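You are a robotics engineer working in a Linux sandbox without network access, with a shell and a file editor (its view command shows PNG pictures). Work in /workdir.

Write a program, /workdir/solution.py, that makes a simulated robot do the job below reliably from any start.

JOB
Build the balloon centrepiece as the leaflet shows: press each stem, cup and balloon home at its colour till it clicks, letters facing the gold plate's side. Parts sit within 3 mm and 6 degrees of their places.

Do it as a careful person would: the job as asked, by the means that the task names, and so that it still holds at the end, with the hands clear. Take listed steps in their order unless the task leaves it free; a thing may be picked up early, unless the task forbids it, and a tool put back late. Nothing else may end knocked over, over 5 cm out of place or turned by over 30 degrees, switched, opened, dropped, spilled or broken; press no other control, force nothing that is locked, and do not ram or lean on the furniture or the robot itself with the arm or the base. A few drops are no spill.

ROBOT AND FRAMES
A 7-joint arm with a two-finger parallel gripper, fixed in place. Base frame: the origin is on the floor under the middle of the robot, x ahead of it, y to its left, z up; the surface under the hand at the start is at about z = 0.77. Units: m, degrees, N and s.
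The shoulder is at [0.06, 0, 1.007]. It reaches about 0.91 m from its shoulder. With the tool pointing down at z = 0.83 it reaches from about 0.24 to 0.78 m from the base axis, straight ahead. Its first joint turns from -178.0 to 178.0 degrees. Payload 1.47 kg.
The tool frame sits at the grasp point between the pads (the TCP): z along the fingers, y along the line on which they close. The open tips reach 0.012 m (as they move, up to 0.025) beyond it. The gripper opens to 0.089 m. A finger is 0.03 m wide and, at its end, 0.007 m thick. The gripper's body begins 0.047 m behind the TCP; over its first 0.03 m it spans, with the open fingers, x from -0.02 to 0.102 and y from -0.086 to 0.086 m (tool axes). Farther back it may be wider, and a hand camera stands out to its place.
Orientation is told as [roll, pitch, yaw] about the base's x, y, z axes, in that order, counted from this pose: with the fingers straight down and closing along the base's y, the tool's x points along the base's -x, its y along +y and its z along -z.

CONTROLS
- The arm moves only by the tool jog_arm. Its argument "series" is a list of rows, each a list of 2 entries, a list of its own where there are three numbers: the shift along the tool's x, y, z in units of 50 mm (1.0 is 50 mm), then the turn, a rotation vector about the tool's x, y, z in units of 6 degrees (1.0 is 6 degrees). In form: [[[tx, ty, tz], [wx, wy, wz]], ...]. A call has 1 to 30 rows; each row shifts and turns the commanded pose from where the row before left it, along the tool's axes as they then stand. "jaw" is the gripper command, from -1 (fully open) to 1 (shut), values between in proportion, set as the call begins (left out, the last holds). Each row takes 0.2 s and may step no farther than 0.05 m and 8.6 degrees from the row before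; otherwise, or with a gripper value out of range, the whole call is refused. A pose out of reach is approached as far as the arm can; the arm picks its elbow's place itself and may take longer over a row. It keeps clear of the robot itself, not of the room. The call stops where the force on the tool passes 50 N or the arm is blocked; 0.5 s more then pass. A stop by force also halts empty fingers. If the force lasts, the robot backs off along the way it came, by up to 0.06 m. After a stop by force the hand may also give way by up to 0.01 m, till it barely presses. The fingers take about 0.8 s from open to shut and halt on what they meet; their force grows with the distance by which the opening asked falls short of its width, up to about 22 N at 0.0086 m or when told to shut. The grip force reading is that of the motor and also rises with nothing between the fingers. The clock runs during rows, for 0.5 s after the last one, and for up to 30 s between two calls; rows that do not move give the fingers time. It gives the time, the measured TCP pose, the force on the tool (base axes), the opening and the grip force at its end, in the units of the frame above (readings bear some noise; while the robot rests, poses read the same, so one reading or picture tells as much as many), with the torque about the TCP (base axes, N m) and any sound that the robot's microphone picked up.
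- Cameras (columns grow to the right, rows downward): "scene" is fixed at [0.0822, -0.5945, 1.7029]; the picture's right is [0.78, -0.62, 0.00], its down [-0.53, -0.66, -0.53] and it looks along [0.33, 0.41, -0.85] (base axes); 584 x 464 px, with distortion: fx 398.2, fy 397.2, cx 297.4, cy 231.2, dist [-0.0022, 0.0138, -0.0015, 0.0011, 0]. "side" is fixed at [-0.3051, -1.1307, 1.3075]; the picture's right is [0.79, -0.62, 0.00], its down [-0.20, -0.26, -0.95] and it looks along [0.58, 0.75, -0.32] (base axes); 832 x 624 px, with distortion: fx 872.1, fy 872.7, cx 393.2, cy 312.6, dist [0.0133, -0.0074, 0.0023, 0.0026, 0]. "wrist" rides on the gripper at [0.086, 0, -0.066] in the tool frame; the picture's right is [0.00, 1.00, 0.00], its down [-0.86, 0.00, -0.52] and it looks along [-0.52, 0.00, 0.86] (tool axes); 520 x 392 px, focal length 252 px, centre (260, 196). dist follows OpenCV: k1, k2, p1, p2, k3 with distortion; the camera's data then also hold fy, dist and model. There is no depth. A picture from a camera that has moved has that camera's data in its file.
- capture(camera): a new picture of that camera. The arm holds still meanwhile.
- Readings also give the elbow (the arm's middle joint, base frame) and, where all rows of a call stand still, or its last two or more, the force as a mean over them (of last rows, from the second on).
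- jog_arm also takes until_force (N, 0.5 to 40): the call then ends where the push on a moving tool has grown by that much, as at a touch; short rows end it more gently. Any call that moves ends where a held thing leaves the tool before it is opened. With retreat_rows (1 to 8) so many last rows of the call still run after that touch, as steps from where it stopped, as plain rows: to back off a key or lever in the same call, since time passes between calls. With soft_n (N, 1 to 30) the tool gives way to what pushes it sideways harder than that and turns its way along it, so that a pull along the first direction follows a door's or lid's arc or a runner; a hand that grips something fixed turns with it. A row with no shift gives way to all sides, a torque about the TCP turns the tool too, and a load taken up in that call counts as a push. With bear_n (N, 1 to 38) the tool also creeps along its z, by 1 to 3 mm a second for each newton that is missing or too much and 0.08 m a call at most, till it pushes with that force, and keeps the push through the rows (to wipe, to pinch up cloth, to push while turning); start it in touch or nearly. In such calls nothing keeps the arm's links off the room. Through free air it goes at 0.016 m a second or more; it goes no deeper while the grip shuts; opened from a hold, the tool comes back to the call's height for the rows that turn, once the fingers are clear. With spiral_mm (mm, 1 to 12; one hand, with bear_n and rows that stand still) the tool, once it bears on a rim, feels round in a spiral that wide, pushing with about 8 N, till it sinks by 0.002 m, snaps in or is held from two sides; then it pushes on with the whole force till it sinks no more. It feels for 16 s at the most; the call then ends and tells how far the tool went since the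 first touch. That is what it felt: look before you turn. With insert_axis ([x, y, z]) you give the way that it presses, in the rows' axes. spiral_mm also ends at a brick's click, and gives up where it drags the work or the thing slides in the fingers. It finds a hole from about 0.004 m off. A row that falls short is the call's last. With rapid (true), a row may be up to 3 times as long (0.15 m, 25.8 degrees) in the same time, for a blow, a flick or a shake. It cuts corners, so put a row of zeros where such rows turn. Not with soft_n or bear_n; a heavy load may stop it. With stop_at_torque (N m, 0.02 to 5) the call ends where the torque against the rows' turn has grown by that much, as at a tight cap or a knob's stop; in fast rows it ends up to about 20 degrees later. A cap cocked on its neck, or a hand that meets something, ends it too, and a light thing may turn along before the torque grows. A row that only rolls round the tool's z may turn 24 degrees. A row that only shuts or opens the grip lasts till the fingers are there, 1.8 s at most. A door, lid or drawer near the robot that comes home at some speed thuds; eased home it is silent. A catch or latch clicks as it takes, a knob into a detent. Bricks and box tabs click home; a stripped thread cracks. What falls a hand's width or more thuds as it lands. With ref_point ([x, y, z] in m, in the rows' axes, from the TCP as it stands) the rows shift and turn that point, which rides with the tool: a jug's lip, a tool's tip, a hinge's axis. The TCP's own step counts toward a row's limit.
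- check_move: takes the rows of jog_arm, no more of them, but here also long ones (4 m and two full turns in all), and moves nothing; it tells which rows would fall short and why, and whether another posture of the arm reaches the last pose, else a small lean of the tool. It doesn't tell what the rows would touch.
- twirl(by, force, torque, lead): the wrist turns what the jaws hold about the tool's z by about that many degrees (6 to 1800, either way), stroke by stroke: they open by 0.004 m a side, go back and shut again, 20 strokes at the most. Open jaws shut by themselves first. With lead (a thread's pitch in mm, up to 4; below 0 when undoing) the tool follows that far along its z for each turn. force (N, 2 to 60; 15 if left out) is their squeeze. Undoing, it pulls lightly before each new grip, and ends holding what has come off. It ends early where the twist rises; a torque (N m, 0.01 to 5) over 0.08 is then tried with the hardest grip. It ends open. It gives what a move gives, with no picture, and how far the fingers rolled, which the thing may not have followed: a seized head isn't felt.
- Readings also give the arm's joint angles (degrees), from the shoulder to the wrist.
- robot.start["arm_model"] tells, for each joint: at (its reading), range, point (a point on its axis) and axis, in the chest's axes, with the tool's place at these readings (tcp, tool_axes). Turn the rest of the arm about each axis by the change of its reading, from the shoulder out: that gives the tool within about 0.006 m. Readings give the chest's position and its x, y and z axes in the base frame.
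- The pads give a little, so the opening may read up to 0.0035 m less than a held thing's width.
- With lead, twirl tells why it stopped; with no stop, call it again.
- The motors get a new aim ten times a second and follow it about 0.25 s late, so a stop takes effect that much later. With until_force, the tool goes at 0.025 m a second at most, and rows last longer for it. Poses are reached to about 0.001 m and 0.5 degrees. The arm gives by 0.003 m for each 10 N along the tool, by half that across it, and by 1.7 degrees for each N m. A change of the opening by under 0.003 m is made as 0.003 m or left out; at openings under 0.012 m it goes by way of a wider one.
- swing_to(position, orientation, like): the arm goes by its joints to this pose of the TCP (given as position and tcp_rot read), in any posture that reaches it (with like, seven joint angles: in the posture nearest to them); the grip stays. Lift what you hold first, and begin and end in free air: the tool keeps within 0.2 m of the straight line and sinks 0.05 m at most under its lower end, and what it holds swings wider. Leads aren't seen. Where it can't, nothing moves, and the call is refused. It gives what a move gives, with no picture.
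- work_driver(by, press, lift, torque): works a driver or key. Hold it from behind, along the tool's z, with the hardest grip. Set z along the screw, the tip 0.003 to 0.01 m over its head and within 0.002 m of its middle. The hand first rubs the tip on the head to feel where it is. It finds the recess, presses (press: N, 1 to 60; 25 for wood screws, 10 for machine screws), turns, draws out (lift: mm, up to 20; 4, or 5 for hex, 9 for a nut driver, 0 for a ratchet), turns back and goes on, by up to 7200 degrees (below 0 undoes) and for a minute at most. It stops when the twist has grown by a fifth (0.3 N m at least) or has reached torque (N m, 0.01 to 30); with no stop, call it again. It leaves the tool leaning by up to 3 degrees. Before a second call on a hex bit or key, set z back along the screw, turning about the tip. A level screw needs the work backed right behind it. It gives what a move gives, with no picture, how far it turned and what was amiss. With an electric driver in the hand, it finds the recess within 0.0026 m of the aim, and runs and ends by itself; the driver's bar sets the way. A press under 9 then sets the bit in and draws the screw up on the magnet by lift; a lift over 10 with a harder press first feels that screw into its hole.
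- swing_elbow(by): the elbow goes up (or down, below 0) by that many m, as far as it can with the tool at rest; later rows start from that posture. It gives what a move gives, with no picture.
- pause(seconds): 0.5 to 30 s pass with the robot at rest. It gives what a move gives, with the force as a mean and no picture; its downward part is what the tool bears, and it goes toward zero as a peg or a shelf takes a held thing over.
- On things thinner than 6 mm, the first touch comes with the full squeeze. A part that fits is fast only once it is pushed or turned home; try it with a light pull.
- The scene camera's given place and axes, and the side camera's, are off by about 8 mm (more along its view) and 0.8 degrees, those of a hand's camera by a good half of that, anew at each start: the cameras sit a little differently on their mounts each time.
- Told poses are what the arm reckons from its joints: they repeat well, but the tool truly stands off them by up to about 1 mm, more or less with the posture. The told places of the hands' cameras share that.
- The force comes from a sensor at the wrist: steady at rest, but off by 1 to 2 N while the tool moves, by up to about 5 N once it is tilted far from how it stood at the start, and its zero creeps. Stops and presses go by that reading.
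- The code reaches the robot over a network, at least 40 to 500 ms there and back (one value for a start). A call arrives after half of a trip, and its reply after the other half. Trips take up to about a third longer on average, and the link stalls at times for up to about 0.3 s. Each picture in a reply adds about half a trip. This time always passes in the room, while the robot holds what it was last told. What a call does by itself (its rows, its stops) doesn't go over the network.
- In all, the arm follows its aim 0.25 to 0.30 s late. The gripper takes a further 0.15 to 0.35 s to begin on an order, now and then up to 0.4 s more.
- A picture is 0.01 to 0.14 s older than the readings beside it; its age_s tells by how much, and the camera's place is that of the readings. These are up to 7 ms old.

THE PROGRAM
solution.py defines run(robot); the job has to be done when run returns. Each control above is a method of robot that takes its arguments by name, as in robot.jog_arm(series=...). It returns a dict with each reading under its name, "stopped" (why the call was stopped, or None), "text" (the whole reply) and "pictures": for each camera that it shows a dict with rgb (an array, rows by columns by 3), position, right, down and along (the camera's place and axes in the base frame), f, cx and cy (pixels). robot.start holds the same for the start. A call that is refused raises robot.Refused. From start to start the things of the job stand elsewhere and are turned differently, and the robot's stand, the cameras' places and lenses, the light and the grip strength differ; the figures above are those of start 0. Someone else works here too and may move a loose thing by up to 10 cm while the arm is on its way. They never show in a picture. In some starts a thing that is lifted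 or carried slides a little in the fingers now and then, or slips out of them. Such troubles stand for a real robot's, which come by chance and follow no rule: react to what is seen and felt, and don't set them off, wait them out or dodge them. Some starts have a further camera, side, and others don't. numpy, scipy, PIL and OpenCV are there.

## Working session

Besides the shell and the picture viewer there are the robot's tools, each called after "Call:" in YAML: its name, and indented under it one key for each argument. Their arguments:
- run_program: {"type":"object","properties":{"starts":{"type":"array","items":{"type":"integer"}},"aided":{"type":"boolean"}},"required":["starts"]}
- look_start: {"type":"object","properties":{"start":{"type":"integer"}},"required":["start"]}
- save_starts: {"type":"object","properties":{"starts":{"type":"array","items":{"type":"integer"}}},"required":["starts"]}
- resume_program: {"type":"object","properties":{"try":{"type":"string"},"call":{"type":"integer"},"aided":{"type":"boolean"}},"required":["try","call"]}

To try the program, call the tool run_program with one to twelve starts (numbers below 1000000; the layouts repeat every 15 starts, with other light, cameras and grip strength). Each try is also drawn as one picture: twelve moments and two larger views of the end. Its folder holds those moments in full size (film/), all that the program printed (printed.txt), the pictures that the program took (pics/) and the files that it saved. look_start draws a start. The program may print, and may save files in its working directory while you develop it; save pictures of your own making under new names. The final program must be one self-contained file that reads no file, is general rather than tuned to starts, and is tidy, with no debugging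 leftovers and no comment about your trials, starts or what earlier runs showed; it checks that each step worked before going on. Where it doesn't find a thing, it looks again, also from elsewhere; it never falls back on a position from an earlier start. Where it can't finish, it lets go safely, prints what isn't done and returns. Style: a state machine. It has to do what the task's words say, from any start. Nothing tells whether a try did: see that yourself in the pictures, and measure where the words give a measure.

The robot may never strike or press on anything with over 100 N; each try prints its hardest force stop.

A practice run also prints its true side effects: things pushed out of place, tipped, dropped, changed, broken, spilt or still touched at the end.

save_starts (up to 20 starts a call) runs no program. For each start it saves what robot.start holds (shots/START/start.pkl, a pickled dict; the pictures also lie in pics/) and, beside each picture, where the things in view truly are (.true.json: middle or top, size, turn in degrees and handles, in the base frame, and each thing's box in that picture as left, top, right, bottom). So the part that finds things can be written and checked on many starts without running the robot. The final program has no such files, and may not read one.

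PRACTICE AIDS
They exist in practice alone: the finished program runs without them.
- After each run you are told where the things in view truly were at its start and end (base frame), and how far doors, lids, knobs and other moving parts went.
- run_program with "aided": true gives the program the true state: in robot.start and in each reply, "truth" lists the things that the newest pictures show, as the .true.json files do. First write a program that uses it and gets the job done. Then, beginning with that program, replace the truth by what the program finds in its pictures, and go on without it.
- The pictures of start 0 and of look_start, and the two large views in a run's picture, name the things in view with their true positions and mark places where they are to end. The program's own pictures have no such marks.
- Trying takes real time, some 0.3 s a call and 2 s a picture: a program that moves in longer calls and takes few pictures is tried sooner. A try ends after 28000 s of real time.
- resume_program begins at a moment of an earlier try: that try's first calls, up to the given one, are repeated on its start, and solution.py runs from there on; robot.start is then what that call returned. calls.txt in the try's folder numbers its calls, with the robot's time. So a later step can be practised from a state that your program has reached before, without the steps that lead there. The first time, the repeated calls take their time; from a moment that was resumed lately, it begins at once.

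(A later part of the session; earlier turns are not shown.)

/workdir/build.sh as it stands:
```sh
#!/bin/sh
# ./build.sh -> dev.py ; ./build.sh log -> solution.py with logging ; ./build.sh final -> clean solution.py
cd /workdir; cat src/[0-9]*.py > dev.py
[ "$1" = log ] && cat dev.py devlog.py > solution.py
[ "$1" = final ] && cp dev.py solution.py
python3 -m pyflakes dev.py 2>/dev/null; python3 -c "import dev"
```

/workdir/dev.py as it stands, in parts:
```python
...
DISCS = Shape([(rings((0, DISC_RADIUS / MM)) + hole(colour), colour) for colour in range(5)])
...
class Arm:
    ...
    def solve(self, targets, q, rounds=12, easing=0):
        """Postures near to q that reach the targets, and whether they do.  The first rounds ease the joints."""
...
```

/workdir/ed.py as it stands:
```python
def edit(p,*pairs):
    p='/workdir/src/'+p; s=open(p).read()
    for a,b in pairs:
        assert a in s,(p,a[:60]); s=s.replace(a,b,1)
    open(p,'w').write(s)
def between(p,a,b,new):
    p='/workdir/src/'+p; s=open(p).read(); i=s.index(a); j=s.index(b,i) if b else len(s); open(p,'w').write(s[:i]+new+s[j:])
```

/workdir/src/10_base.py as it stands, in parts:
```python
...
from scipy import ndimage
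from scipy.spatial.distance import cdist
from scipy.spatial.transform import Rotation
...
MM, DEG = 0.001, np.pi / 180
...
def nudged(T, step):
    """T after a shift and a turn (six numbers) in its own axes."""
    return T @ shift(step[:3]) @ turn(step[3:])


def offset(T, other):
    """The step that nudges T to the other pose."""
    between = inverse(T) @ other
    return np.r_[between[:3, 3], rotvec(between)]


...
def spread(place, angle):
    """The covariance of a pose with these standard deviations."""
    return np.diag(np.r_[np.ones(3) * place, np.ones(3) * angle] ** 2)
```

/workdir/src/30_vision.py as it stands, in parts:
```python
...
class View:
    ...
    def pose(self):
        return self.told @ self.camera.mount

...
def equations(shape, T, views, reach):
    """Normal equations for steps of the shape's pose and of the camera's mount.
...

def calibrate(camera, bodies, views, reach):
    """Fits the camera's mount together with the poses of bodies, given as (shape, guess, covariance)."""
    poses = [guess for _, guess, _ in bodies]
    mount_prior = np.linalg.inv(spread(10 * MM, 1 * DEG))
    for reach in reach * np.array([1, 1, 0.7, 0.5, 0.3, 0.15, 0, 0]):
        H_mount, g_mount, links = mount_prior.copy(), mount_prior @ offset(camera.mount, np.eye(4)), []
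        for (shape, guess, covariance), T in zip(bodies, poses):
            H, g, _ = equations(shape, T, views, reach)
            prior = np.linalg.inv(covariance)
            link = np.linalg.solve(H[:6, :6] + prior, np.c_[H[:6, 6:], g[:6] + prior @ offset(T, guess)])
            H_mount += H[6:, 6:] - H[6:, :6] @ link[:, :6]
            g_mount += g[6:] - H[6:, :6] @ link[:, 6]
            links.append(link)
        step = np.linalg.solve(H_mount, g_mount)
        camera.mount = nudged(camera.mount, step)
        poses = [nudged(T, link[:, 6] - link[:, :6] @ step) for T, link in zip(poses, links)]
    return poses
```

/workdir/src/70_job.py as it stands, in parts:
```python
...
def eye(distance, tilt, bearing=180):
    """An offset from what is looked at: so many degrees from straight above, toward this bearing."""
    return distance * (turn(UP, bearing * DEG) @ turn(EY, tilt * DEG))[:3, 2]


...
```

```bash
cd /workdir && cat src/70_job.py
```

```text
# ---------------------------------------------------------------------------------------------------
# Moving about and looking
# ---------------------------------------------------------------------------------------------------

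def eye(distance, tilt, bearing=180):
    """An offset from what is looked at: so many degrees from straight above, toward this bearing."""
    return distance * (turn(UP, bearing * DEG) @ turn(EY, tilt * DEG))[:3, 2]


def yaw_of(part, weight):
    """How far a set balloon's face is turned from the weight's long side."""
    across = (inverse(weight) @ part.pose)[:3, 1]
    return np.arctan(-across[0] / across[1])


class Worker:
    """The robot together with what it knows of the table."""

    def __init__(self, robot):
        self.hand, self.arm = Hand(robot), Arm(robot.start)
        self.camera, self.room = Camera(), Room()
        self.camera.room = self.room
        self.parts = [Part(kind, colour) for kind in Kind for colour in range(5)]
        self.planner = Planner(self.arm, self.room, self.parts)
        self.part = self.grasp = None

    def bulk(self):
        """The hand's opening, the balls of what it holds, and the parts that are no obstacles."""
        if self.grasp:
            return self.grasp.width, self.part.balls_at(inverse(self.grasp.tool)), [self.part]
        return round(np.clip(self.hand.width, 0, WIDE_OPEN), 3), None, []

    def travel(self, goal):
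        """Swings to a posture along a free route, in pieces that keep near to straight lines."""
        path = self.planner.route(self.hand.joints, goal, *self.bulk())
        if path is None:
            raise Setback("there is no free route")
        pieces = list(zip(path, path[1:]))
        while pieces:
            start, end = pieces.pop(0)
            tools = self.arm.chain(np.linspace(start, end, 9))[0]
            places, size = tools[:, :3, 3], np.abs(end - start).max()
            straight = (size < 100 * DEG and places[:, 2].min() > places[[0, -1], 2].min() - 0.03
                        and norm(places - np.linspace(places[0], places[-1], 9), axis=1).max() < 0.12)
            if not (straight and self.hand.swing(tools[-1], end)):
                if size > 12 * DEG:
                    pieces[:0] = [(start, (start + end) / 2), ((start + end) / 2, end)]
                else:
                    self.hand.settle(tools[4], tools[-1])
            self.follow_load()

    def follow_load(self):
        """Keeps a held part's pose up to date, and notices when the part is gone."""
        if self.grasp:
            if self.hand.width < self.grasp.width * 0.6 - MM:
                self.grasp = None
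                raise Setback(f"the {self.part.name} has slipped out")
            self.part.pose = self.hand.pose @ inverse(self.grasp.tool)

    def view(self):
        fingers = [moved(self.hand.pose, corners) for corners in Gripper(self.bulk()[0]).fingers]
        return View(self.hand.picture(), self.camera, fingers)

    def look(self, target, *wishes):
        """Views of a point, each from about the wished offset and with the wished roll of the camera."""
        views = []
        if not self.grasp and self.hand.width < 0.08 and self.planner.gaps(
                self.hand.pose[None], WIDE_OPEN, self.planner.balls()).min() > 5 * MM:
            self.hand.jaws(WIDE_OPEN)
        for wish, roll in wishes:
            posture = self.planner.viewpoint(np.asarray(target, float), wish, roll, self.hand.joints, *self.bulk())
            if posture is not None:
                self.travel(posture)
                views.append(self.view())
        return views

    def overview(self):
        """Views of the whole table from high up."""
        sides = np.array([0.36, 0.12, -0.12, -0.36]) * (1 if self.hand.pose[1, 3] > 0 else -1)
        return [view for side, tilt in zip(sides, (12, 5, 14, 12))
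                for view in self.look([0.45 + 0.45 * np.tan(tilt * DEG), side, self.room.table], (eye(0.46, tilt), 0))]

    def look_around(self, target, distance):
        bearing = np.arctan2(target[1], target[0]) / DEG + 180
        return self.look(target, *[(eye(distance, tilt, bearing + aside), None)
                                   for tilt, aside in ((35, 75), (40, 0), (35, -75), (8, 180))])

    def assembly(self):
        """The shape of the weight's discs with the stems and cups that are home."""
        return Shape(DISCS.pieces + [(moved(part.home, corners), colour) for part in self.parts
                                     if part.mounted and part.kind is not Kind.BALLOON for corners, colour in part.shape.pieces])

    def fit_weight(self, views, guess, doubt):
        """Refits the weight, and with it the parts on it; tells whether the views show it there."""
        others = [(part, part.pose) for part in self.parts
                  if part.pose is not None and (part.kind is Kind.BALLOON or not part.mounted)]
        covariance = spread([doubt, doubt, 0.3 * MM], [0.0005, 0.0005, doubt / 0.2])
        views = [view.without(others) for view in views]
        weight, _, share = fit(self.assembly(), guess, covariance, views, doubt + 2 * MM, shown=0.2)
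        if share > 0.5:
            for part in self.parts:
                if part.mounted:
                    part.pose = weight @ inverse(self.room.weight) @ part.pose
            self.room.place_weight(weight)
        return share > 0.5

    def find_weight(self):
        """Looks for the weight around where it was."""
        views = self.look(self.room.weight[:3, 3], (eye(0.32, 40), None), (eye(0.4, 25, 120), None))
        if not self.fit_weight(views, self.room.weight, 2 * MM):
            guess = spot_weight(views + self.overview(), self.room.weight[2, 3])
            if guess is None or not self.fit_weight(views, guess, 5 * MM):
                raise Setback("the weight is not to be seen")

    def recheck(self, part, views):
        """Refits a loose part in new views, and forgets its pose if they show that it is gone."""
        T, covariance, share = resting(part, part.pose, part.covariance + spread(1.5 * MM, 3 * DEG), views, self.room)
        in_frame, in_sight, matched = equations(part.shape, T, views, 0)[2][:3]
        if share > 0.6:
            part.pose, part.covariance = T, covariance
        elif in_sight > max(0.6 * in_frame, 30) and matched < 0.4 * in_sight:
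            part.forget()
        return share > 0.6

    def search(self, views, low, high, least):
        """Takes up the missing parts that the views show within a box; they are sure if this share is matched."""
        missing = [part for part in self.parts if part.pose is None]
        known = [part for part in self.parts if part.pose is not None]
        low, high = np.r_[low[:2], self.room.table + 2 * MM], np.r_[high[:2], self.room.table + 0.16]
        for part, (T, covariance, share) in find_parts(missing, known, views, low, high, self.room).items():
            part.pose, part.covariance, part.sure = T, covariance, share > least

    def search_near(self, place, least):
        views = self.look_around(place, 0.22)
        for part in self.planner.loose():
            if norm(part.pose[:3, 3] - place) < 0.2 and part.sure:
                self.recheck(part, views)
            elif norm(part.pose[:3, 3] - place) < 0.1 and views:
                part.forget()
        self.search(views, place - 0.2, place + 0.2, least)

    def hiding_places(self, part):
        """Places to look for a missing part: where it last was, where its colour shows, and then all over."""
        if part.pose is not None:
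            yield part.pose[:3, 3]
        if part.last_place is not None:
            yield np.r_[part.last_place[:2], self.room.table + 0.02]
        views, low, step = self.overview(), np.r_[TABLE_LOW, self.room.table + 2 * MM], 4 * MM
        known = [(other, other.pose) for other in self.parts if other.pose is not None]
        shares = colour_shares(views, [unexplained(view, self.room, known) for view in views], low,
                               np.r_[(TABLE_HIGH - TABLE_LOW) / step, 30].astype(int), step)
        for places in itertools.islice(clumps(part, shares[part.colour], low, step, self.room), 3):
            yield places.mean(0)
        yield from (rack[:3, 3] + UP * 0.02 for rack in self.room.racks)
        yield from grid([self.room.front + 0.14, self.room.back - 0.16],
                        np.linspace(self.room.right + 0.12, self.room.left, 4), [self.room.table + 0.02])

    def look_in_hand(self, view):
        """Measures how the held part sits between the pads, where it may have slid down or pivoted."""
        part, contact = self.part, self.grasp.contact
        pads = self.hand.pose @ inverse(self.grasp.tool) @ contact
        slides, pivots = np.vstack([[0, 0], grid(np.arange(-4, 17, 2) * MM, np.arange(-30, 31, 5) * DEG)]).T
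        poses = pads @ shift(np.outer(slides, unit(-pads[2, :3] * [1, 0, 1]))) @ turn(EY, pivots) @ inverse(contact)
        background = [self.room.print_corners(), moved(self.room.weight, DISCS.pieces[part.colour][0])]
        background += [moved(other.pose, other.corners) for other in self.parts
                       if other.colour == part.colour and other.pose is not None and other is not part]
        part.pose = best_overlap(part, poses, view, background)
        adjoint = np.kron(np.eye(2), contact[:3, :3])
        adjoint[:3, 3:] = np.cross(contact[:3, 3], contact[:3, :3].T).T
        wobble = 0.01 if self.grasp.width < 0.02 else 0.03
        covariance = adjoint @ spread(np.array([1.2, 0.5, 1.2]) * MM, [wobble, 0.03, wobble]) @ adjoint.T
        T, _, share = fit(part.shape, part.pose, covariance, [view], 3 * MM, shown=0.3)
        if share > 0.55:
            part.pose = T
        tool = inverse(part.pose) @ self.hand.pose
        self.grasp = dataclasses.replace(self.grasp, tool=tool, contact=pose(tool[:3, :3], contact[:3, 3]))

    def close_on(self, tool, width):
        """Goes in gently to a pose and shuts the fingers on something of this width."""
        self.hand.settle(backed(tool, 0.02), until_force=5)
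        if self.hand.glide(tool, stride=2 * MM, until_force=4) > 3.5 * MM:
            raise Setback(f"something is in the way to the {self.part.name}")
        if self.hand.stopped:
            self.hand.glide(raised(self.hand.pose, 0.6 * MM))
        self.hand.jaws(0)
        if abs(self.hand.width - width) > 2 * MM + 0.04 * width:
            raise Setback(f"the {self.part.name} is not between the pads as it should be")

    def let_go(self, opening):
        self.grasp = None
        self.hand.jaws(opening)
        self.hand.glide(backed(self.hand.pose), stride=8 * MM)

    def insert(self, seat):
        """Lowers the held part into its hole, dabbing where the hole is likeliest; tells whether it went in."""
        hand, part, tool = self.hand, self.part, seat @ self.grasp.tool
        shifts = grid(*[np.arange(-6, 6.1, 0.25) * MM] * 2, [0])
        belief, aside, lowest = 1 / (1 + np.sum(shifts ** 2, 1) / (3 * MM) ** 2) ** 2, np.zeros(3), np.inf
        hand.settle(raised(tool, part.depth + 5 * MM), stride=5 * MM, until_force=4)
        above = hand.pose
        for _ in range(24):
            over = shift(aside) @ raised(tool, above[2, 3] - tool[2, 3])
            hand.glide(above, over, shift(aside) @ raised(tool, -4 * MM), stride=1.3 * MM, until_force=3)
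            self.follow_load()
            reached = hand.pose[:3, 3] - tool[:3, 3]
            if hand.clicks > part.clicks or (hand.stopped and reached[2] < 5.5 * MM):
                return True
            if not hand.stopped:
                return False
            on_slope, lowest = part.kind is Kind.BALLOON and reached[2] > lowest + 2 * MM, min(lowest, reached[2])
            distances = norm(shifts - reached * [1, 1, 0], axis=1)
            belief *= 1 - 0.95 * np.exp(-(distances / ((2.8 if on_slope else 1.2) * MM)) ** 4)
            belief *= 1 - 0.3 * np.exp(-(norm(shifts - aside, axis=1) / MM) ** 4)
            aside = shifts[ndimage.gaussian_filter(belief.reshape(49, 49), 2.5).argmax()]
            above = raised(hand.pose, 4 * MM)
        return False

    def twist(self, part, angle):
        """Turns a set balloon about its peg."""
        plan = self.planner.twisting(part, angle, self.hand.joints)
        if plan is None:
            raise Setback(f"the {part.name} cannot be turned")
        tool, grasps, posture = plan
        self.hand.jaws(grasps.opening)
        self.travel(posture)
        self.close_on(tool, grasps.width)
        turns = part.pose @ turn(UP, np.linspace(0, angle, int(abs(angle) / (15 * DEG)) + 2)[1:]) @ inverse(part.pose)
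        self.hand.glide(*(turns @ self.hand.pose))
        part.pose = turns[-1] @ part.pose
        self.let_go(grasps.opening)

    def measure_set(self, part, views):
        """Refits a part that stands in its place; tells whether the views show it there."""
        T, _, share = fit(part.shape, part.pose, spread(2 * MM, np.array([2, 2, 12]) * DEG), views, 6 * MM)
        if share > 0.5:
            part.pose = T
        return share > 0.5

    def is_set(self, part):
        """Whether a part stands in its hole, pressed or not."""
        between = inverse(self.room.weight @ part.home) @ part.pose
        return norm(between[:2, 3]) < 8 * MM and abs(between[2, 3]) < 12 * MM and between[2, 2] > 0.97


# ---------------------------------------------------------------------------------------------------
# The job
# ---------------------------------------------------------------------------------------------------

LEAFLET_STEPS = ((Kind.STEM, range(5)), (Kind.CUP, range(5)), (Kind.BALLOON, (PINK, BLUE)),
                 (Kind.BALLOON, (ORANGE, PURPLE)), (Kind.BALLOON, (TEAL,)))
MOST_FAILURES, MOST_STATES = 9, 400


class State(enum.Enum):
    SURVEY, CHOOSE, FIND, PICK, SEAT, PARK, ALIGN, PRESS, INSPECT, RECOVER, GIVE_UP, DONE = range(12)


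class Job(Worker):
    """The state machine.  Each state is the method of its name, and gives the next state."""

    def __init__(self, robot):
        super().__init__(robot)
        self.move, self.surveyed, self.setbacks = None, False, 0

    def run(self):
        state = State.SURVEY
        for count in itertools.count():
            if state is State.DONE:
                return
            try:
                state = getattr(self, state.name.lower())() if count != MOST_STATES else State.GIVE_UP
            except (Setback, self.hand.robot.Refused) as trouble:
                print(f"{state.name.lower()}: {trouble}")
                self.setbacks += 1
                state = State.DONE if state is State.GIVE_UP else State.RECOVER if self.setbacks < 50 else State.GIVE_UP

    def survey(self):
        """Finds the weight, calibrates the camera on it, and maps the table and the parts."""
        hand, room = self.hand, self.room
        hand.glide(raised(hand.pose, max(room.table + 0.35 - hand.pose[2, 3], 0)), jaw=-1)
        high = self.overview()
        weight = spot_weight(high, room.table + WEIGHT_SIZE[2])
        if weight is None:
            raise Setback("the weight is not to be seen")
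        doubt = spread([0.02, 0.02, 0.002], [0.001, 0.001, 0.05])
        weight, = calibrate(self.camera, [(DISCS, weight, doubt)], high, 0.014)
        balance_white(self.camera, weight, high)
        room.place_weight(weight)
        plan = Map(high, room.table + 3 * MM)
        room.find_racks(plan)
        room.find_bounds(plan)
        room.keep_above(0.165)
        first = np.sign(hand.pose[1, 3])
        racks = sorted((rack[:3, 3] + UP * 0.02 for rack in room.racks), key=lambda place: -first * place[1])
        views = high + self.look_around(racks[0], 0.27)
        views += self.look(weight[:3, 3], (eye(0.3, 35, 90 * first), -np.pi / 2 * first), (eye(0.27, 5), -np.pi / 2 * first),
                           (eye(0.28, 30), 0), (eye(0.27, 5), np.pi / 2 * first), (eye(0.3, 35, -90 * first), np.pi / 2 * first))
        views += self.look_around(racks[1], 0.27)
        weight, = calibrate(self.camera, [(DISCS, weight, doubt)], views, 0.01)
        balance_white(self.camera, weight, views)
        room.table = weight[2, 3] - WEIGHT_SIZE[2]
        room.place_weight(weight)
        if not self.fit_weight(views, weight, MM):
            raise Setback("the views disagree about the weight")
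        if not (room.find_racks(Map(views, room.table + 4 * MM)) and room.find_bounds(Map(high, room.table + 2 * MM))):
            raise Setback("the racks or the leaflet are not to be seen")
        self.search(views, TABLE_LOW, TABLE_HIGH, 0.76)
        self.surveyed = True
        return State.CHOOSE

    def choose(self):
        """Takes the next part of the leaflet's current step, or one that is in its way."""
        steps = ([part for part in self.parts if part.kind is kind and part.colour in colours and not part.mounted]
                 for kind, colours in LEAFLET_STEPS)
        wanted = next(filter(None, steps), None)
        if not wanted:
            return State.INSPECT
        missing = [part for part in self.parts if part.pose is None and (part in wanted or not part.searches)]
        self.room.keep_above(max([part.top - part.foot + 0.02 for part in missing], default=0))
        for self.part in missing + [part for part in wanted if not part.sure]:
            return State.FIND
        for self.part in wanted:
            if self.is_set(self.part):
                return State.ALIGN
        self.planner.daring = min(min(part.failures for part in wanted) * 0.4 * MM, 1.6 * MM)
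        self.move = self.planner.next_move(wanted, self.hand.joints)
        if self.move.part is None:
            raise Setback(f"the hand cannot get at the {self.part.name}")
        self.part = self.move.part
        return State.PICK

    def find(self):
        part = self.part
        part.searches += 1
        for tried, place in enumerate(self.hiding_places(part)):
            self.search_near(place, max(0.66 - 0.05 * tried, 0.55))
            if part.pose is not None and part.sure:
                return State.CHOOSE
        part.failures += 3
        raise Setback(f"the {part.name} is not to be found")

    def pick(self):
        hand, part, grasp, planned = self.hand, self.part, self.move.grasp, self.move.rest
        if self.planner.gaps(hand.pose[None], grasp.opening, self.planner.balls()).min() > 3 * MM:
            hand.jaws(grasp.opening)
        self.travel(self.move.posture)
        if abs(hand.width - grasp.opening) > 2 * MM:
            hand.jaws(grasp.opening)
        part.pose, views = planned, [self.view()]
        for other in self.planner.loose(part):
            if norm(other.pose[:3, 3] - planned[:3, 3]) < 0.11:
                self.recheck(other, views)
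        if not self.recheck(part, views):
            self.search_near(planned[:3, 3], 0.65)
            if part.pose is None or norm(part.pose[:3, 3] - planned[:3, 3]) > 3 * MM:
                return State.CHOOSE
            self.travel(self.move.posture)
            hand.jaws(grasp.opening)
        change = offset(planned @ grasp.contact, part.pose @ grasp.contact)
        if norm(change[:3]) > 4 * MM or norm(change[3:]) > 8 * DEG:
            return State.CHOOSE
        tool = part.pose @ grasp.tool
        lowest = [moved(T, Gripper(grasp.width).points)[:, 2].min() for T in (planned @ grasp.tool, tool)]
        self.close_on(raised(tool, max(lowest[0] - lowest[1] - 0.5 * MM, 0)), grasp.width)
        tool = inverse(part.pose) @ hand.pose
        self.grasp = dataclasses.replace(grasp, tool=tool @ shift(EY * (inverse(tool) @ grasp.contact)[1, 3]))
        hand.glide(self.planner.lifting(part, self.grasp), stride=5 * MM)
        self.follow_load()
        return State.SEAT if self.move.direct else State.PARK

    def seat(self):
        """Carries the held part over its hole, measures both, and sets it in."""
        hand, part = self.hand, self.part
        part.clicks, misses = hand.clicks, 0
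        for _ in range(5):
            plan = self.planner.setting(part, self.grasp, hand.joints)
            if plan is None:
                return State.PARK
            self.travel(plan[1])
            seat, view = inverse(self.room.weight) @ plan[0], self.view()
            planned = self.grasp.tool
            if not self.fit_weight([view], self.room.weight, 1.5 * MM):
                self.find_weight()
                continue
            self.look_in_hand(view)
            if norm(offset(planned, self.grasp.tool) * [1, 1, 1, 0.04, 0.04, 0.04]) > 4 * MM:
                continue
            if self.insert(self.room.weight @ seat):
                part.pose = self.room.weight @ seat
                self.let_go(self.grasp.opening)
                return State.ALIGN
            hand.glide(raised(hand.pose, part.depth + 8 * MM), stride=5 * MM)
            misses += 1
            if misses == 2:
                break
        part.failures += 1
        return State.PARK

    def park(self):
        """Lays the held part down on free table."""
        part = self.part
        part.parkings += 1
        self.look_in_hand(self.view())
        plan = self.planner.parking(part, self.grasp, self.hand.joints)
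        if plan is None:
            raise Setback(f"there is nowhere to lay the {part.name}")
        self.travel(plan[1])
        self.hand.glide(raised(plan[0] @ self.grasp.tool, -MM), stride=1.5 * MM, until_force=3)
        self.follow_load()
        self.let_go(self.grasp.opening)
        place = part.pose[:3, 3]
        part.covariance = spread(3 * MM, 10 * DEG)
        self.search_near(place, 0.65)
        return State.CHOOSE

    def align(self):
        """Turns a set balloon till its letter faces the weight's long side."""
        part = self.part
        for _ in range(4 if part.kind is Kind.BALLOON else 0):
            views = self.look(part.pose[:3, 3], (eye(0.2, 20), None))
            self.fit_weight(views, self.room.weight, MM)
            if not (self.measure_set(part, views) and self.is_set(part)):
                raise Setback(f"the {part.name} does not stand in its cup")
            yaw = yaw_of(part, self.room.weight)
            if abs(yaw) < 2.5 * DEG:
                break
            self.twist(part, -yaw)
        return State.INSPECT if part.mounted else State.PRESS

    def press(self):
        """Presses the set part with the fingertips till it clicks."""
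        hand, part = self.hand, self.part
        home = self.room.weight @ part.home
        part.pose = aimed(UP, part.pose[:3, 1], home[:3, 3])
        plan = self.planner.pressing(part, hand.joints)
        if plan is None:
            raise Setback(f"the {part.name} cannot be pressed")
        tool, opening, posture = plan
        hand.jaws(opening)
        self.travel(posture)
        hand.settle(raised(tool, 0.012), until_force=5)
        for force, depth in ((18, 0.017), (30, 0.028)):
            hand.glide(raised(tool, -depth), stride=MM, until_force=force)
            height = hand.pose[2, 3] - tool[2, 3]
            if hand.clicks > part.clicks or height < -6 * MM:
                break
        hand.glide(raised(hand.pose, 0.012), backed(raised(tool, 0.005), 0.05), stride=0.01)
        if hand.clicks == part.clicks and not (abs(height) < 3 * MM and part.failures > 1):
            raise Setback(f"the {part.name} has not clicked")
        part.mounted = True
        print(f"{part.name} is home")
        return State.CHOOSE

    def inspect(self):
        """Checks that every part stands in its place, and that every letter faces the right way."""
        middle = self.room.weight[:3, 3] + UP * 0.12
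        views = self.look(middle, (eye(0.27, 55), None), (eye(0.26, 25, 130), None), (eye(0.26, 25, 230), None))
        self.fit_weight(views, self.room.weight, MM)
        for self.part in self.parts:
            if self.part.kind is Kind.BALLOON and self.part.failures < MOST_FAILURES:
                if not self.measure_set(self.part, views) or abs(yaw_of(self.part, self.room.weight)) > 3.5 * DEG:
                    self.part.failures += 3
                    return State.ALIGN
        print("The centrepiece is built.")
        return State.DONE

    def recover(self):
        """Gets the hand clear after a setback, and looks again at what it was working on."""
        hand, part = self.hand, self.part
        if not self.surveyed:
            return State.SURVEY if self.setbacks < 4 else State.GIVE_UP
        part.failures += 1
        if part.failures > MOST_FAILURES:
            return State.GIVE_UP
        if self.grasp:
            hand.glide(raised(hand.pose, 0.03), until_force=8)
            self.follow_load()
            return State.SEAT if self.move.direct and part.failures % 3 else State.PARK
        if self.planner.gaps(hand.pose[None], self.bulk()[0], self.planner.balls()).min() < 0.01:
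            self.let_go(min(hand.width + 0.01, WIDE_OPEN))
        if part.pose is not None and not part.mounted:
            if self.is_set(part):
                self.find_weight()
            part.covariance = spread(2 * MM, 5 * DEG)
            self.search_near(part.pose[:3, 3], 0.65)
        return State.CHOOSE

    def give_up(self):
        left = [part.name for part in self.parts if not part.mounted]
        print("Not done:", ", ".join(left) or "the check of the finished piece")
        if self.grasp:
            self.park()
        self.hand.glide(raised(self.hand.pose, 0.05), until_force=8)
        return State.DONE


def run(robot):
    Job(robot).run()
```

```bash
cd /workdir && cat devlog.py rv.py ed.py lg.sh; cat tmp/bench.py; cat tmp/t40.py
```

```text
# ---- development logging (never part of the final build)
import pickle as _pk, time as _tm, traceback as _tb, builtins as _bi
_L = open('log.txt', 'w'); _S = {'n': 0, 'truth': {}, 'job': None, 't0': _tm.process_time(), 'call': 0}
np.set_printoptions(precision=1, suppress=True, linewidth=250)
def _log(*a): _L.write(' '.join(map(str, a)) + '\n'); _L.flush()
def print(*a):
    _log('##', *a)
    if 'is home' not in str(a[0]): _bi.print(*a)
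_NM = {Kind.STEM: 'balloon stem', Kind.CUP: 'balloon cup', Kind.BALLOON: 'foil balloon'}; _OFF = {Kind.STEM: 0, Kind.CUP: .018, Kind.BALLOON: .012}
def _err(p, T=None):
    T = p.pose if T is None else T; t = _S['truth'].get(f'{COLOURS[p.colour]} {_NM[p.kind]}')
    if T is None: return 'lost'
    if t is None: return ''
    return f"err{(T[:3,3]-T[:3,2]*_OFF[p.kind]-t['centre'])*1e3} tilt {np.arccos(min(1,T[2,2]))/DEG:.1f}/{t['tilt']}"
def _wrap(cls, name, after):
    f = getattr(cls, name)
    def g(self, *a, **k):
        r = f(self, *a, **k); after(self, r, *a, **k); return r
    setattr(cls, name, g)
def _read(self, r, reply):
    _S['time'] = reply['time_s']; _S['call'] += 1
    if reply.get('heard'): _log('     heard', reply['heard'])
_wrap(Hand, 'read', _read)
def _gl(s, r, *t, **k):
    _log(f"   {'dab' if len(t) == 3 else 'glide'} c{_S['call']-1} miss{(s.pose[:3,3]-t[-1][:3,3])*1e3} F{s.force} w{s.width*1e3:.1f}", k.get('until_force', ''), (s.stopped or '')[:17], (t[-1][:2, 3] * 1e3) if len(t) == 3 else '')
_wrap(Hand, 'glide', _gl)
_ins = Worker.insert
def _ins2(s, seat):
    c = _S['call']; r = _ins(s, seat); _log(f"  insert {s.part.name} {r} calls {_S['call']-c} at", (s.hand.pose @ inverse(s.grasp.tool) - seat)[:3, 3] * 1e3); return r
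Worker.insert = _ins2
def _sw(s, r, T, q):
    if not r: _log('   swing REFUSED', np.degrees(s.joints), np.degrees(q))
    else:
        e = norm(np.diff(_S['job'].arm.body(np.array([s.joints, q]))[0], axis=0), axis=-1).max()
        if e > .02 or norm(s.pose[:3, 3] - T[:3, 3]) > .002: _log(f'   swing off {e*1e3:.0f}', np.degrees(q), np.degrees(s.joints - q), (s.pose[:3, 3] - T[:3, 3]) * 1e3)
_wrap(Hand, 'swing', _sw)
_wrap(Hand, 'jaws', lambda s, r, w: _log(f'   jaws {w*1e3:.1f} -> {s.width*1e3:.1f} F{s.force}'))
def _picture(self):
    o = self.robot.capture(camera='wrist'); _S['call'] += 1; _S['n'] += 1; j = _S['job']
    _S['truth'] = {**_S['truth'], **{t['name']: t for t in o.get('truth', [])}}
    o['pose'] = self.pose; o['width'] = j.bulk()[0]; o['mount'] = j.camera.mount; o['gains'] = j.camera.gains; o['room'] = dict(j.room.__dict__, solid=None, screens=None)
    o['parts'] = [(p.pose, p.covariance, p.mounted) for p in j.parts]; o['grasp'] = j.grasp and dict(j.grasp.__dict__); o['part'] = j.part and j.parts.index(j.part); o['joints'] = self.joints
    _pk.dump(o, open(f"v{_S['n']:03d}.pkl", 'wb')); _log(f"   v{_S['n']:03d} c{_S['call']-1}")
    return o['pictures']['wrist']
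Hand.picture = _picture
_fit = fit
def fit(*a, **k):
    r = _fit(*a, **k); _S['share'] = r[2]; _S.setdefault('shares', []).append(round(float(r[2]), 2)); return r
def _fw(s, r, *a):
    t = _S['truth'].get('balloon weight'); W = s.room.weight
    _log(f"  weight {r} share {_S['share']:.2f} at {W[:3,3]*1e3} yaw {np.arctan2(W[1,0],W[0,0])/DEG:.1f}", t and (t['centre'], t['yaw']))
_wrap(Worker, 'fit_weight', _fw)
_wrap(Worker, 'recheck', lambda s, r, p, v: (p is s.part or not r) and _log(f"  recheck {p.name} {r} {_S['share']:.2f}", _err(p)))
_wrap(Worker, 'measure_set', lambda s, r, p, v: _log(f"  set {p.name} {_S['share']:.2f} off{(inverse(s.room.weight@p.home)@p.pose)[:3,3]*1e3} yaw {yaw_of(p,s.room.weight)/DEG:.1f}", _err(p)))
_lih = Worker.look_in_hand
def _lih2(s, v):
    g = s.grasp; _S['shares'] = []; e = _err(s.part, s.hand.pose @ inverse(g.tool)); r = _lih(s, v); d = offset(inverse(g.tool) @ g.contact, inverse(s.grasp.tool) @ g.contact)
    _log(f"  inhand {_S['shares']} shift{d[:3]*1e3} turn{d[3:]/DEG} before {e} after", _err(s.part)); return r
Worker.look_in_hand = _lih2
_fp = find_parts
def find_parts(parts, *a):
    r = _fp(parts, *a)
    for p in parts: _log('  found', p.name, '--' if p not in r else f'{r[p][2]:.2f} {r[p][0][:3,3]*1e3} {_err(p, r[p][0])}')
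    return r
def _nm(s, m, *a):
    if m.part:
        g = m.grasp; ac = lambda x: np.arccos(np.clip(x, -1, 1)) / DEG
        _log(f"  move {m.part.name} direct={m.direct} c{m.cost:.1f} w{g.width*1e3:.0f} phi{ac(-g.tool[2,2]):.0f} psi{90-ac(g.tool[2,1]):.0f} pick{ac(-(m.rest@g.tool)[2,2]):.0f} cam{'+' if g.tool[2,0]>0 else '-'} parttilt{ac(m.rest[2,2]):.0f}")
_wrap(Planner, 'next_move', _nm)
def _state(name):
    f = getattr(Job, name)
    def g(self):
        _S['job'] = self; _log(f"{name.upper()} {self.part.name if self.part and name != 'choose' else ''} t{_S['time']:.0f} cpu{_tm.process_time()-_S['t0']:.0f}")
        try: r = f(self)
        except (Setback, self.hand.robot.Refused): raise
        except Exception: _log(_tb.format_exc()); raise
        if name == 'survey': _log('  mount', offset(np.eye(4), self.camera.mount) * [1e3, 1e3, 1e3, 57.3, 57.3, 57.3], 'table', round(self.room.table, 4), 'bounds', np.array([self.room.front, self.room.back, self.room.right, self.room.left]) * 1e3, len(self.room.tall_things))
        return r
    setattr(Job, name, g)
for _s in State:
    if _s is not State.DONE: _state(_s.name.lower())
# replay helpers: rebuild the job's state at a saved picture
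from dv import *
import dev
from mont import mont
class FakeRobot:
    class Refused(Exception): pass
    def __init__(s,start): s.start=start
def start_of(run):
    n=int(run.rstrip('/').split('start')[-1]); return pickle.load(open(f'/workdir/shots/{n%15}/start.pkl','rb'))
def rundir(r):
    return r if '/' in str(r) else glob.glob(f'/workdir/runs/{r}' if '_' in str(r) else f'/workdir/runs/{int(r):03d}_*')[0]
def load(run,n,job=None):
    run=rundir(run); o=pickle.load(open(f'{run}/v{n:03d}.pkl','rb'))
    j=job
    if j is None:
        j=Job(FakeRobot(start_of(run)))
        j.camera.mount=o['mount']; j.camera.gains=o['gains']; j.room.__dict__.update(o['room']); j.room.place_weight(j.room.weight)
        for p,(T,C,m) in zip(j.parts,o['parts']): p.pose,p.covariance,p.mounted=T,C,m
        j.grasp=o['grasp'] and Grasp(**o['grasp']); j.part=None if o['part'] is None else j.parts[o['part']]
        j.hand.pose=o['pose']; j.hand.joints=o['joints']; j.hand.width=o['width']
    fingers=[moved(o['pose'],c) for c in Gripper(o['width']).fingers]
    v=View(o['pictures']['wrist'],j.camera,fingers); v.name=f'v{n}'; v.o=o; v.truth={t['name']:t for t in o.get('truth',[])}
    return j,v
def views(run,ns,state=None):
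    j=load(run,state or ns[-1])[0]; return j,[load(run,n,j)[1] for n in ns]
def P(j,name): return next(p for p in j.parts if p.name==name)
def inhand(run,ns,size=300):
    ims=[]
    for n in ns:
        j,v=load(run,n); T=j.hand.pose@inverse(j.grasp.tool); sp=max(j.part.top,-j.part.foot)*1.2
        ims.append([crop_fit(v,j.part.shape,T,T[:3,3],size,sp,l) for l in (False,True)])
    mont([i[0] for i in ims]+[i[1] for i in ims],len(ims))
def edit(p,*pairs):
    p='/workdir/src/'+p; s=open(p).read()
    for a,b in pairs:
        assert a in s,(p,a[:60]); s=s.replace(a,b,1)
    open(p,'w').write(s)
def between(p,a,b,new):
    p='/workdir/src/'+p; s=open(p).read(); i=s.index(a); j=s.index(b,i) if b else len(s); open(p,'w').write(s[:i]+new+s[j:])
#!/bin/sh
# lg.sh run [from-pattern] : brief log
f=$(ls -d /workdir/runs/$1* | head -1)/log.txt
grep -v -E '^   (glide|dab|jaws|v[0-9]|swing off)|^CHOOSE|^ALIGN [a-z]* (stem|cup)|heard snap|is home' $f | sed -E 's/ at \[.*//; s/  +/ /g' | cut -c1-${2:-150}
import sys,os; os.environ['OMP_NUM_THREADS']=os.environ['OPENBLAS_NUM_THREADS']='1'; sys.path.insert(0,'/workdir')
from rv import *
import dev, multiprocessing as mp
cv2.setNumThreads(1)
NM={Kind.STEM:'balloon stem',Kind.CUP:'balloon cup',Kind.BALLOON:'foil balloon'}; OFF={Kind.STEM:0,Kind.CUP:.018,Kind.BALLOON:.012}
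def err(p,T,truth):
    t=truth[f'{COLOURS[p.colour]} {NM[p.kind]}']; return (T[:3,3]-T[:3,2]*OFF[p.kind]-t['centre'])*1e3, np.arccos(min(1,T[2,2]))/DEG-t['tilt']
def one(run):
    t0=time.process_time(); j,vs=views(run,list(range(1,18)),18); truth={}
    for v in vs: truth.update(v.truth)
    for p in j.parts: p.pose=None; p.mounted=False
    j.camera.mount=np.eye(4)
    W,=calibrate(j.camera,[(DISCS,j.room.weight,spread([0.02,0.02,0.002],[0.001,0.001,0.05]))],vs,0.012); j.room.table=W[2,3]-WEIGHT_SIZE[2]; j.room.place_weight(W)
    r=find_parts(j.parts,[],vs,np.r_[TABLE_LOW,j.room.table+.002],np.r_[TABLE_HIGH,j.room.table+.16],j.room); t1=time.process_time()-t0
    def rep(r):
        s=''; E=[]
        for p in j.parts:
            if p not in r: s+='  -- '; continue
            e,a=err(p,r[p][0],truth); bad=norm(e)>3 or abs(a)>5; E.append(e if not bad else e*np.nan); s+=f" {r[p][2]*100:3.0f}{'!' if bad else ' '}"
        return s+f' | mean {np.nanmean(E,0).round(1)} rms {np.sqrt(np.nanmean(np.square(E))):.2f}'
    out=f'{run[-7:]:8}'+rep(r)+f' {t1:.0f}s'
    if 'b' in sys.argv:
        for p in r: p.pose,p.covariance=r[p][:2]
        good=[p for p in r if r[p][2]>.6]
        Ts=calibrate(j.camera,[(DISCS,W,spread([0.02,0.02,0.002],[0.001,0.001,0.05]))]+[(p.shape,p.pose,spread(3*MM,5*DEG)) for p in good],vs,0.003)
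        j.room.table=Ts[0][2,3]-WEIGHT_SIZE[2]; j.room.place_weight(Ts[0])
        r={p:resting(p,p.pose,spread(3*MM,10*DEG),nearest_views(vs,p.pose[:3,3],6),j.room) for p in r}
        out+='\n        '+rep(r)+f' {time.process_time()-t0-t1:.0f}s table {j.room.table:.4f}'
    return out
if __name__=='__main__':
    runs=[f'018_start{s}' for s in (0,2,3,5,6,7,8,9,10,11,12,13)]+['015_start1','016_start4']
    with mp.Pool(2) as P_:
        for o in P_.imap(one,runs): print(o,flush=True)
import sys; sys.path.insert(0,'/workdir')
from rv import *
def cases(cs,size=330,cols=4,lab=False):
    ims=[]
    for s,n in cs:
        j,v=load(f'018_start{s}',n); T=j.hand.pose@inverse(j.grasp.tool); sp=max(j.part.top,-j.part.foot)*1.3
        ims.append(crop_fit(v,j.part.shape,T,T[:3,3],size,max(sp,.04),lab))
    mont(ims,cols)
if __name__=='__main__':
    cases([(0,43),(11,19),(3,19),(7,21),(13,33),(5,179),(2,21),(12,23),(13,96),(3,204),(3,226),(9,84),(6,43),(13,87),(10,66),(10,91)])
```

```bash
cd /workdir && ./build.sh log && cp -r src tmp/src_018 && time python3 tmp/bench.py; cat dv.py mont.py; cat tmp/t44.py tmp/t45.py; cat tmp/ih.py
```

```text
_start0   90   95   97   97   96   89   93   91   91   79   90   60   89   87   83  | mean [ 0.1 -0.9 -0.2] rms 0.63 7s
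_start2   80   95   88   95   96   91   89   86   92   79   77   72   86   81   83  | mean [ 0.6  0.9 -0.2] rms 0.85 7s
_start3   77   85   86   89   87   82   84   68   73   69   82   80   86   83   83  | mean [ 0.3  0.2 -0. ] rms 0.46 9s
_start5   83   83   93   95   86   92   80   89   85   78   90   81   88   88   82  | mean [ 0.1 -0.7  0.3] rms 0.59 8s
_start6   84   86   83!  91   87   86   82   73   72   71   78   80   79   78   80  | mean [-0.5  0.5  0.3] rms 0.68 9s
_start7   84   94   90!  96   96   85   92   87   81   79   89   74   83   83   80  | mean [ 0.7  0.3 -0.4] rms 0.64 7s
_start8   85   95   94   95   94   88   91   90   82   79   91   76   87   84   87  | mean [ 0.7  0.5 -0.2] rms 0.65 7s
_start9   90   90   91   96   95   82   77   81   83   76   82!  80   85!  88   84! | mean [-0.8  0.3 -1.7] rms 1.21 7s
start10   91   93   92   97   95   93   92   84   86   82   83   84   81   86   75  | mean [ 0.5  0.3 -0.2] rms 0.51 7s
start11   92   93   94   97   96   81   93   79   86   72   80   71   82   81   81  | mean [ 0.1  0.9 -0.7] rms 0.77 7s
start12   91   92   91   96   95   85   83   88   88   79   84   83   90   85   84  | mean [ 0.4 -0.2 -0.5] rms 0.54 7s
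start13   79   90   85   92   90   81   72   84   76   68   86   78   82   81   80  | mean [-0.4  0.2 -0.6] rms 0.67 8s
_start1   93   92   95   96   91   91   82   86   89   78   84   82   87   86   82  | mean [ 0.5  0.5 -0.1] rms 0.48 7s
_start4   81   92   93   96   93   88   87   83   86   79   87   82   85   78   79  | mean [-0.3  0.1 -0. ] rms 0.55 7s
# development helpers
import pickle,glob,sys,time
from dev import *
np.set_printoptions(precision=2,suppress=True,linewidth=200)
def load_views(pattern,camera):
    vs=[]
    for f in sorted(glob.glob(pattern),key=lambda s:s[-6:]):
        o=pickle.load(open(f,'rb'))
        if 'pictures' in o and 'wrist' in o['pictures'] and 'pose' in o:
            v=View(o['pictures']['wrist'],camera); v.name=f.split('/')[-1][:-4]; v.o=o; vs.append(v)
    return vs
def draw(view,items,scale=3,crop=None,labels=False):
    im=(np.clip(view.rgb,0,1)*255).astype(np.uint8)[:,:,::-1]
    if labels: im=np.array([[180,105,255],[0,120,255],[160,160,0],[160,0,120],[255,60,0],[255,255,255],[0,0,0],[110,130,130]],np.uint8)[view.label]
    im=cv2.resize(np.ascontiguousarray(im),None,fx=scale,fy=scale,interpolation=cv2.INTER_CUBIC if not labels else cv2.INTER_NEAREST)
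    for shape,T in items:
        tv=inverse(view.pose)@T; P,N,C,_=outline(shape,tv,view)
        if len(P):
            for u in view.pixels(moved(tv,P)):
                cv2.circle(im,tuple(np.rint((u+.5)*scale-.5).astype(int).tolist()),0 if scale<3 else 1,(0,255,0),-1)
    if crop is not None:
        c=((view.project(crop[0][None])[0]+.5)*scale).astype(int); h=crop[1]
        im=cv2.copyMakeBorder(im,h,h,h,h,0); c=np.clip(c,0,[im.shape[1]-2*h-1,im.shape[0]-2*h-1]); im=im[c[1]:c[1]+2*h,c[0]:c[0]+2*h].copy()
    return im
def truth_axes(t):
    """candidate rotations from yaw (heading of local x) and tilt"""
    return t['centre'],t['yaw'],t['tilt']
def weight_pose(T):
    t=T['balloon weight']; return shift(np.array(t['centre'])+UP*0.017)@turn(UP,t['yaw']*DEG)
STARTS=(0,1,2,4,6,8,10,12,14)
def load_start(s,calib=True):
    cam=Camera()
    if s: vs=load_views(f'/workdir/runs/012_start{s}/[hwsb][0-9]*.pkl',cam); T=pickle.load(open(f'/workdir/runs/012_start{s}/T.pkl','rb'))
    else:
        vs=load_views('/workdir/runs/004_start0/[wsb][0-9]*.pkl',cam); T={t['name']:t for v in vs for t in v.o['truth']}
    W=None
    if calib: W,=calibrate(cam,[(DISCS,weight_pose(T),spread([.02,.02,.002],[.001,.001,.05]))],vs,0.014)
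    return cam,vs,T,W
def truth_guesses(t,off):
    # local x has heading yaw; z has the given tilt
    out=[]; y=t['yaw']*DEG
    for el in np.arange(-85,86,5)*DEG:
        x=np.array([np.cos(y)*np.cos(el),np.sin(y)*np.cos(el),np.sin(el)])
        u=unit(UP-x*x[2]); v=np.cross(x,u); c=np.cos(t['tilt']*DEG)/u[2]
        if abs(c)>1.001: continue
        for sg in (1,-1):
            z=u*c+v*sg*np.sqrt(max(0,1-c*c)); out.append(pose(np.c_[x,np.cross(z,x),z],np.array(t['centre'])+z*off))
    return out
def crop_fit(v,shape,T,mid,size=190,span=None,labels=False):
    tv=inverse(v.pose)@T; P,N,C,_=outline(shape,tv,v); c=v.project(mid[None])[0]
    d=(mid-v.pose[:3,3])@v.pose[:3,2]; half=span*v.focal/d; k=size/2/half
    M=np.array([[k,0,size/2-k*c[0]],[0,k,size/2-k*c[1]]])
    src=(np.clip(v.rgb,0,1)*255).astype(np.uint8)[:,:,::-1].copy()
    if labels: src=np.array([[180,105,255],[0,120,255],[160,160,0],[160,0,120],[255,60,0],[255,255,255],[0,0,0],[110,130,130]],np.uint8)[v.label]
    im=cv2.warpAffine(src,M,(size,size),flags=cv2.INTER_CUBIC)
    if len(P):
        px=v.pixels(moved(tv,P)); g,h=find_edges(v,px,N,C,2)
        hid=v.camera.room.screens.hide(v.pose[:3,3],moved(T,P)) if v.camera.room else np.zeros(len(P),bool)
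        for u,gg,hh,h2 in zip(px,g,h,hid):
            u=np.rint(M@np.r_[u,1]).astype(int); col=(255,255,0) if h2 else (0,255,0) if abs(gg)<1 else (255,128,0) if hh else (0,0,255)
            cv2.circle(im,tuple(u.tolist()),1,col,-1)
    cv2.putText(im,getattr(v,'name',''),(2,10),0,.4,(255,255,255),1)
    return im
import sys,pickle,cv2,numpy as np,glob
def load(f):
    if f.endswith('.pkl'):
        o=pickle.load(open(f,'rb')); p=o['pictures'] if 'pictures' in o else {'x':o}
        return list(p.values())[0]['rgb'][:,:,::-1].copy()
    return cv2.imread(f)
def mont(ims,cols,out='tmp/a.png',scale=1.0):
    h=max(i.shape[0] for i in ims); w=max(i.shape[1] for i in ims)
    rows=-(-len(ims)//cols); M=np.zeros((rows*h,cols*w,3),np.uint8)
    for k,i in enumerate(ims): M[k//cols*h:k//cols*h+i.shape[0],k%cols*w:k%cols*w+i.shape[1]]=i
    if scale!=1: M=cv2.resize(M,None,fx=scale,fy=scale,interpolation=cv2.INTER_AREA if scale<1 else cv2.INTER_CUBIC)
    cv2.imwrite(out,M)
if __name__=='__main__':
    cols=int(sys.argv[1]); sc=float(sys.argv[2]); ims=[]
    for f in sys.argv[3:]:
        i=load(f); cv2.putText(i,f.split('/')[-1][:-4],(3,14),0,0.5,(0,0,255),1); ims.append(i)
    mont(ims,cols,scale=sc)
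import sys; sys.path.insert(0,'/workdir')
from rv import *
import dev
f0=dev.fit_from_rough
def f1(part,T,views):
    r=f0(part,T,views); c=equations(part.shape,r[0],views,0)[2]
    print('  rough',T[:3,3]*1e3,T[:3,1],'->',r[0][:3,3]*1e3,'z',r[0][:3,2],'y',r[0][:3,1],round(r[2],2),c,[v.name for v in views]); return r
dev.fit_from_rough=f1
for run in ('018_start8','018_start0'):
    j,vs=views(run,list(range(1,18)),18); p=P(j,'orange balloon')
    r=find_parts([p],[q for q in j.parts if q.pose is not None and q is not p],vs,np.r_[TABLE_LOW,j.room.table+.002],np.r_[TABLE_HIGH,j.room.table+.16],j.room)
    print(run,{k.name:(v[0][:3,3],v[2]) for k,v in r.items()})
import sys; sys.path.insert(0,'/workdir')
from rv import *
np.set_printoptions(precision=2,suppress=True)
for s in (5,9,8,0,13,6):
    j,vs=views(f'018_start{s}',list(range(1,18)),18); K=[1e3]*3+[57.3]*3; W=j.room.weight; doubt=spread([0.02,0.02,0.002],[0.001,0.001,0.05])
    def rep(t,W): c=equations(DISCS,W,vs,0)[2]; print(s,t,offset(np.eye(4),j.camera.mount)*K,W[:3,3]*1e3,round(c[2]/c[1],2))
    rep('run',W)
    for k in range(2): W,=calibrate(j.camera,[(DISCS,W,doubt)],vs,0.01); rep('again',W)
    j.camera.mount=np.eye(4); W,=calibrate(j.camera,[(DISCS,j.room.weight,doubt)],vs,0.012); rep('fresh',W)
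import re,glob,sys
import numpy as np
for d in sorted(glob.glob(f'/workdir/runs/{sys.argv[1]}_*')):
    L=open(d+'/log.txt').read().split('\n'); v=None; st=None; mv=None
    for l in L:
        if re.match(r'   v\d+',l): v=l.split()[0]
        if l.startswith('  move'): mv=l.strip()[5:]
        if re.match('[A-Z]',l): st=l
        if 'inhand' in l:
            m=re.search(r'inhand (\[.*?\]) shift\[(.*?)\] turn\[(.*?)\] before err\[(.*?)\] tilt (\S+) after err\[(.*?)\] tilt (\S+)',l)
            if not m: print(d[-10:],v,l); continue
            b=np.array(m[4].split(),float); a=np.array(m[6].split(),float); sh=float(m[1].strip('[]').split(',')[-1])
            tb=[float(x) for x in m[5].split('/')]; ta=[float(x) for x in m[7].split('/')]
            if np.linalg.norm(b)>2.5 or np.linalg.norm(a)>1.8 or abs(tb[0]-tb[1])>3.5 or abs(ta[0]-ta[1])>3 or sh<0.55:
                print(d.split('_')[-1][5:],v,st[:4],re.sub('direct=\w+ c\S+ ','',mv)[:52],'|',sh,'b',b,m[5],'a',a,m[7])
real	0m55.214s
user	1m43.133s
sys	0m1.049s
```

```bash
cd /workdir && python3 - <<'E'
from ed import *
between('30_vision.py','def calibrate(',None,'''def calibrate(camera, weight, views, reach):
    """Fits the camera's mount together with the weight's pose, of which it takes a guess; gives that pose."""
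    priors = np.linalg.inv([spread([0.02, 0.02, 0.002], [0.001, 0.001, 0.05]), spread(10 * MM, 1 * DEG)])
    T = weight
    for share in (1, 1, 0.7, 0.5, 0.3, 0.7, 0.5, 0.3, 0.15, 0.5, 0.3, 0.15, 0, 0.3, 0.15, 0, 0):
        H, g, _ = equations(DISCS, T, views, reach * share)
        pull = np.r_[priors[0] @ offset(T, weight), priors[1] @ offset(camera.mount, np.eye(4))]
        step = np.linalg.solve(H + block_diag(*priors), g + pull)
        T, camera.mount = nudged(T, step[:6]), nudged(camera.mount, step[6:])
    return T
''')
edit('10_base.py',('from scipy.spatial.distance','from scipy.linalg import block_diag\nfrom scipy.spatial.distance'))
edit('70_job.py',('''        doubt = spread([0.02, 0.02, 0.002], [0.001, 0.001, 0.05])
        weight, = calibrate(self.camera, [(DISCS, weight, doubt)], high, 0.014)''','''        weight = calibrate(self.camera, weight, high, 0.014)'''),
('weight, = calibrate(self.camera, [(DISCS, weight, doubt)], views, 0.01)','weight = calibrate(self.camera, weight, views, 0.01)'))
E
sed -i 's/    W,=calibrate(j.camera,\[(DISCS,j.room.weight,spread(\[0.02,0.02,0.002\],\[0.001,0.001,0.05\]))\],vs,0.012)/    W=calibrate(j.camera,j.room.weight,vs[:4],0.014); W=calibrate(j.camera,W,vs,0.01)/' tmp/bench.py && ./build.sh && time python3 tmp/bench.py
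```

```text
_start0   89   95   97   97   96   88   93   91   92   80   90   60   89   87   83  | mean [ 0.1 -0.9 -0.2] rms 0.63 7s
_start2   80   95   88   95   96   91   89   86   92   79   77   72   86   81   83  | mean [ 0.6  1.  -0.2] rms 0.85 7s
_start3   78   84   86   89   87   81   83   67   73   68   82   79   85   83   83  | mean [ 0.3  0.2 -0.1] rms 0.46 8s
_start5   83   83   93   95   86   91   79   89   84   78   90   80   88   88   82  | mean [ 0.1 -0.7  0.3] rms 0.59 7s
_start6   84   88   82!  91   88   86   82   72   71   71   78   80   79   78   81  | mean [-0.5  0.5  0.3] rms 0.68 8s
_start7   79   94   91   96   96   85   92   88   82   79   89   74   83   83   79  | mean [ 0.7  0.2 -0.4] rms 0.65 6s
_start8   84   96   94   96   94   88   90   92   83   79   91   76   87   84   87  | mean [ 0.7  0.5 -0.2] rms 0.65 6s
_start9   91   90   90   96   96   83   79   82   83   76   82!  80   85!  88   85! | mean [-0.8  0.3 -1.7] rms 1.20 7s
start10   91   92   92   96   95   93   92   84   87   82   83   84   81   85   75  | mean [ 0.4  0.3 -0.2] rms 0.51 6s
start11   93   94   95   96   96   81   93   79   86   74   80   71   82   80   81  | mean [ 0.1  0.9 -0.7] rms 0.77 7s
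start12   91   92   91   96   95   85   83   87   88   78   84   83   90   85   83  | mean [ 0.4 -0.2 -0.5] rms 0.54 6s
start13   80   90   85   93   90   81   71   84   75   69   86   78   83   81   79  | mean [-0.4  0.2 -0.6] rms 0.67 8s
_start1   93   92   95   96   92   91   82   85   89   79   84   82   87   86   82  | mean [ 0.5  0.5 -0.1] rms 0.48 6s
_start4   81   92   93   96   93   87   88   82   85   78   88   82   85   77   78  | mean [-0.3  0.1 -0. ] rms 0.51 8s
real	0m51.888s
user	1m36.964s
sys	0m0.880s
```

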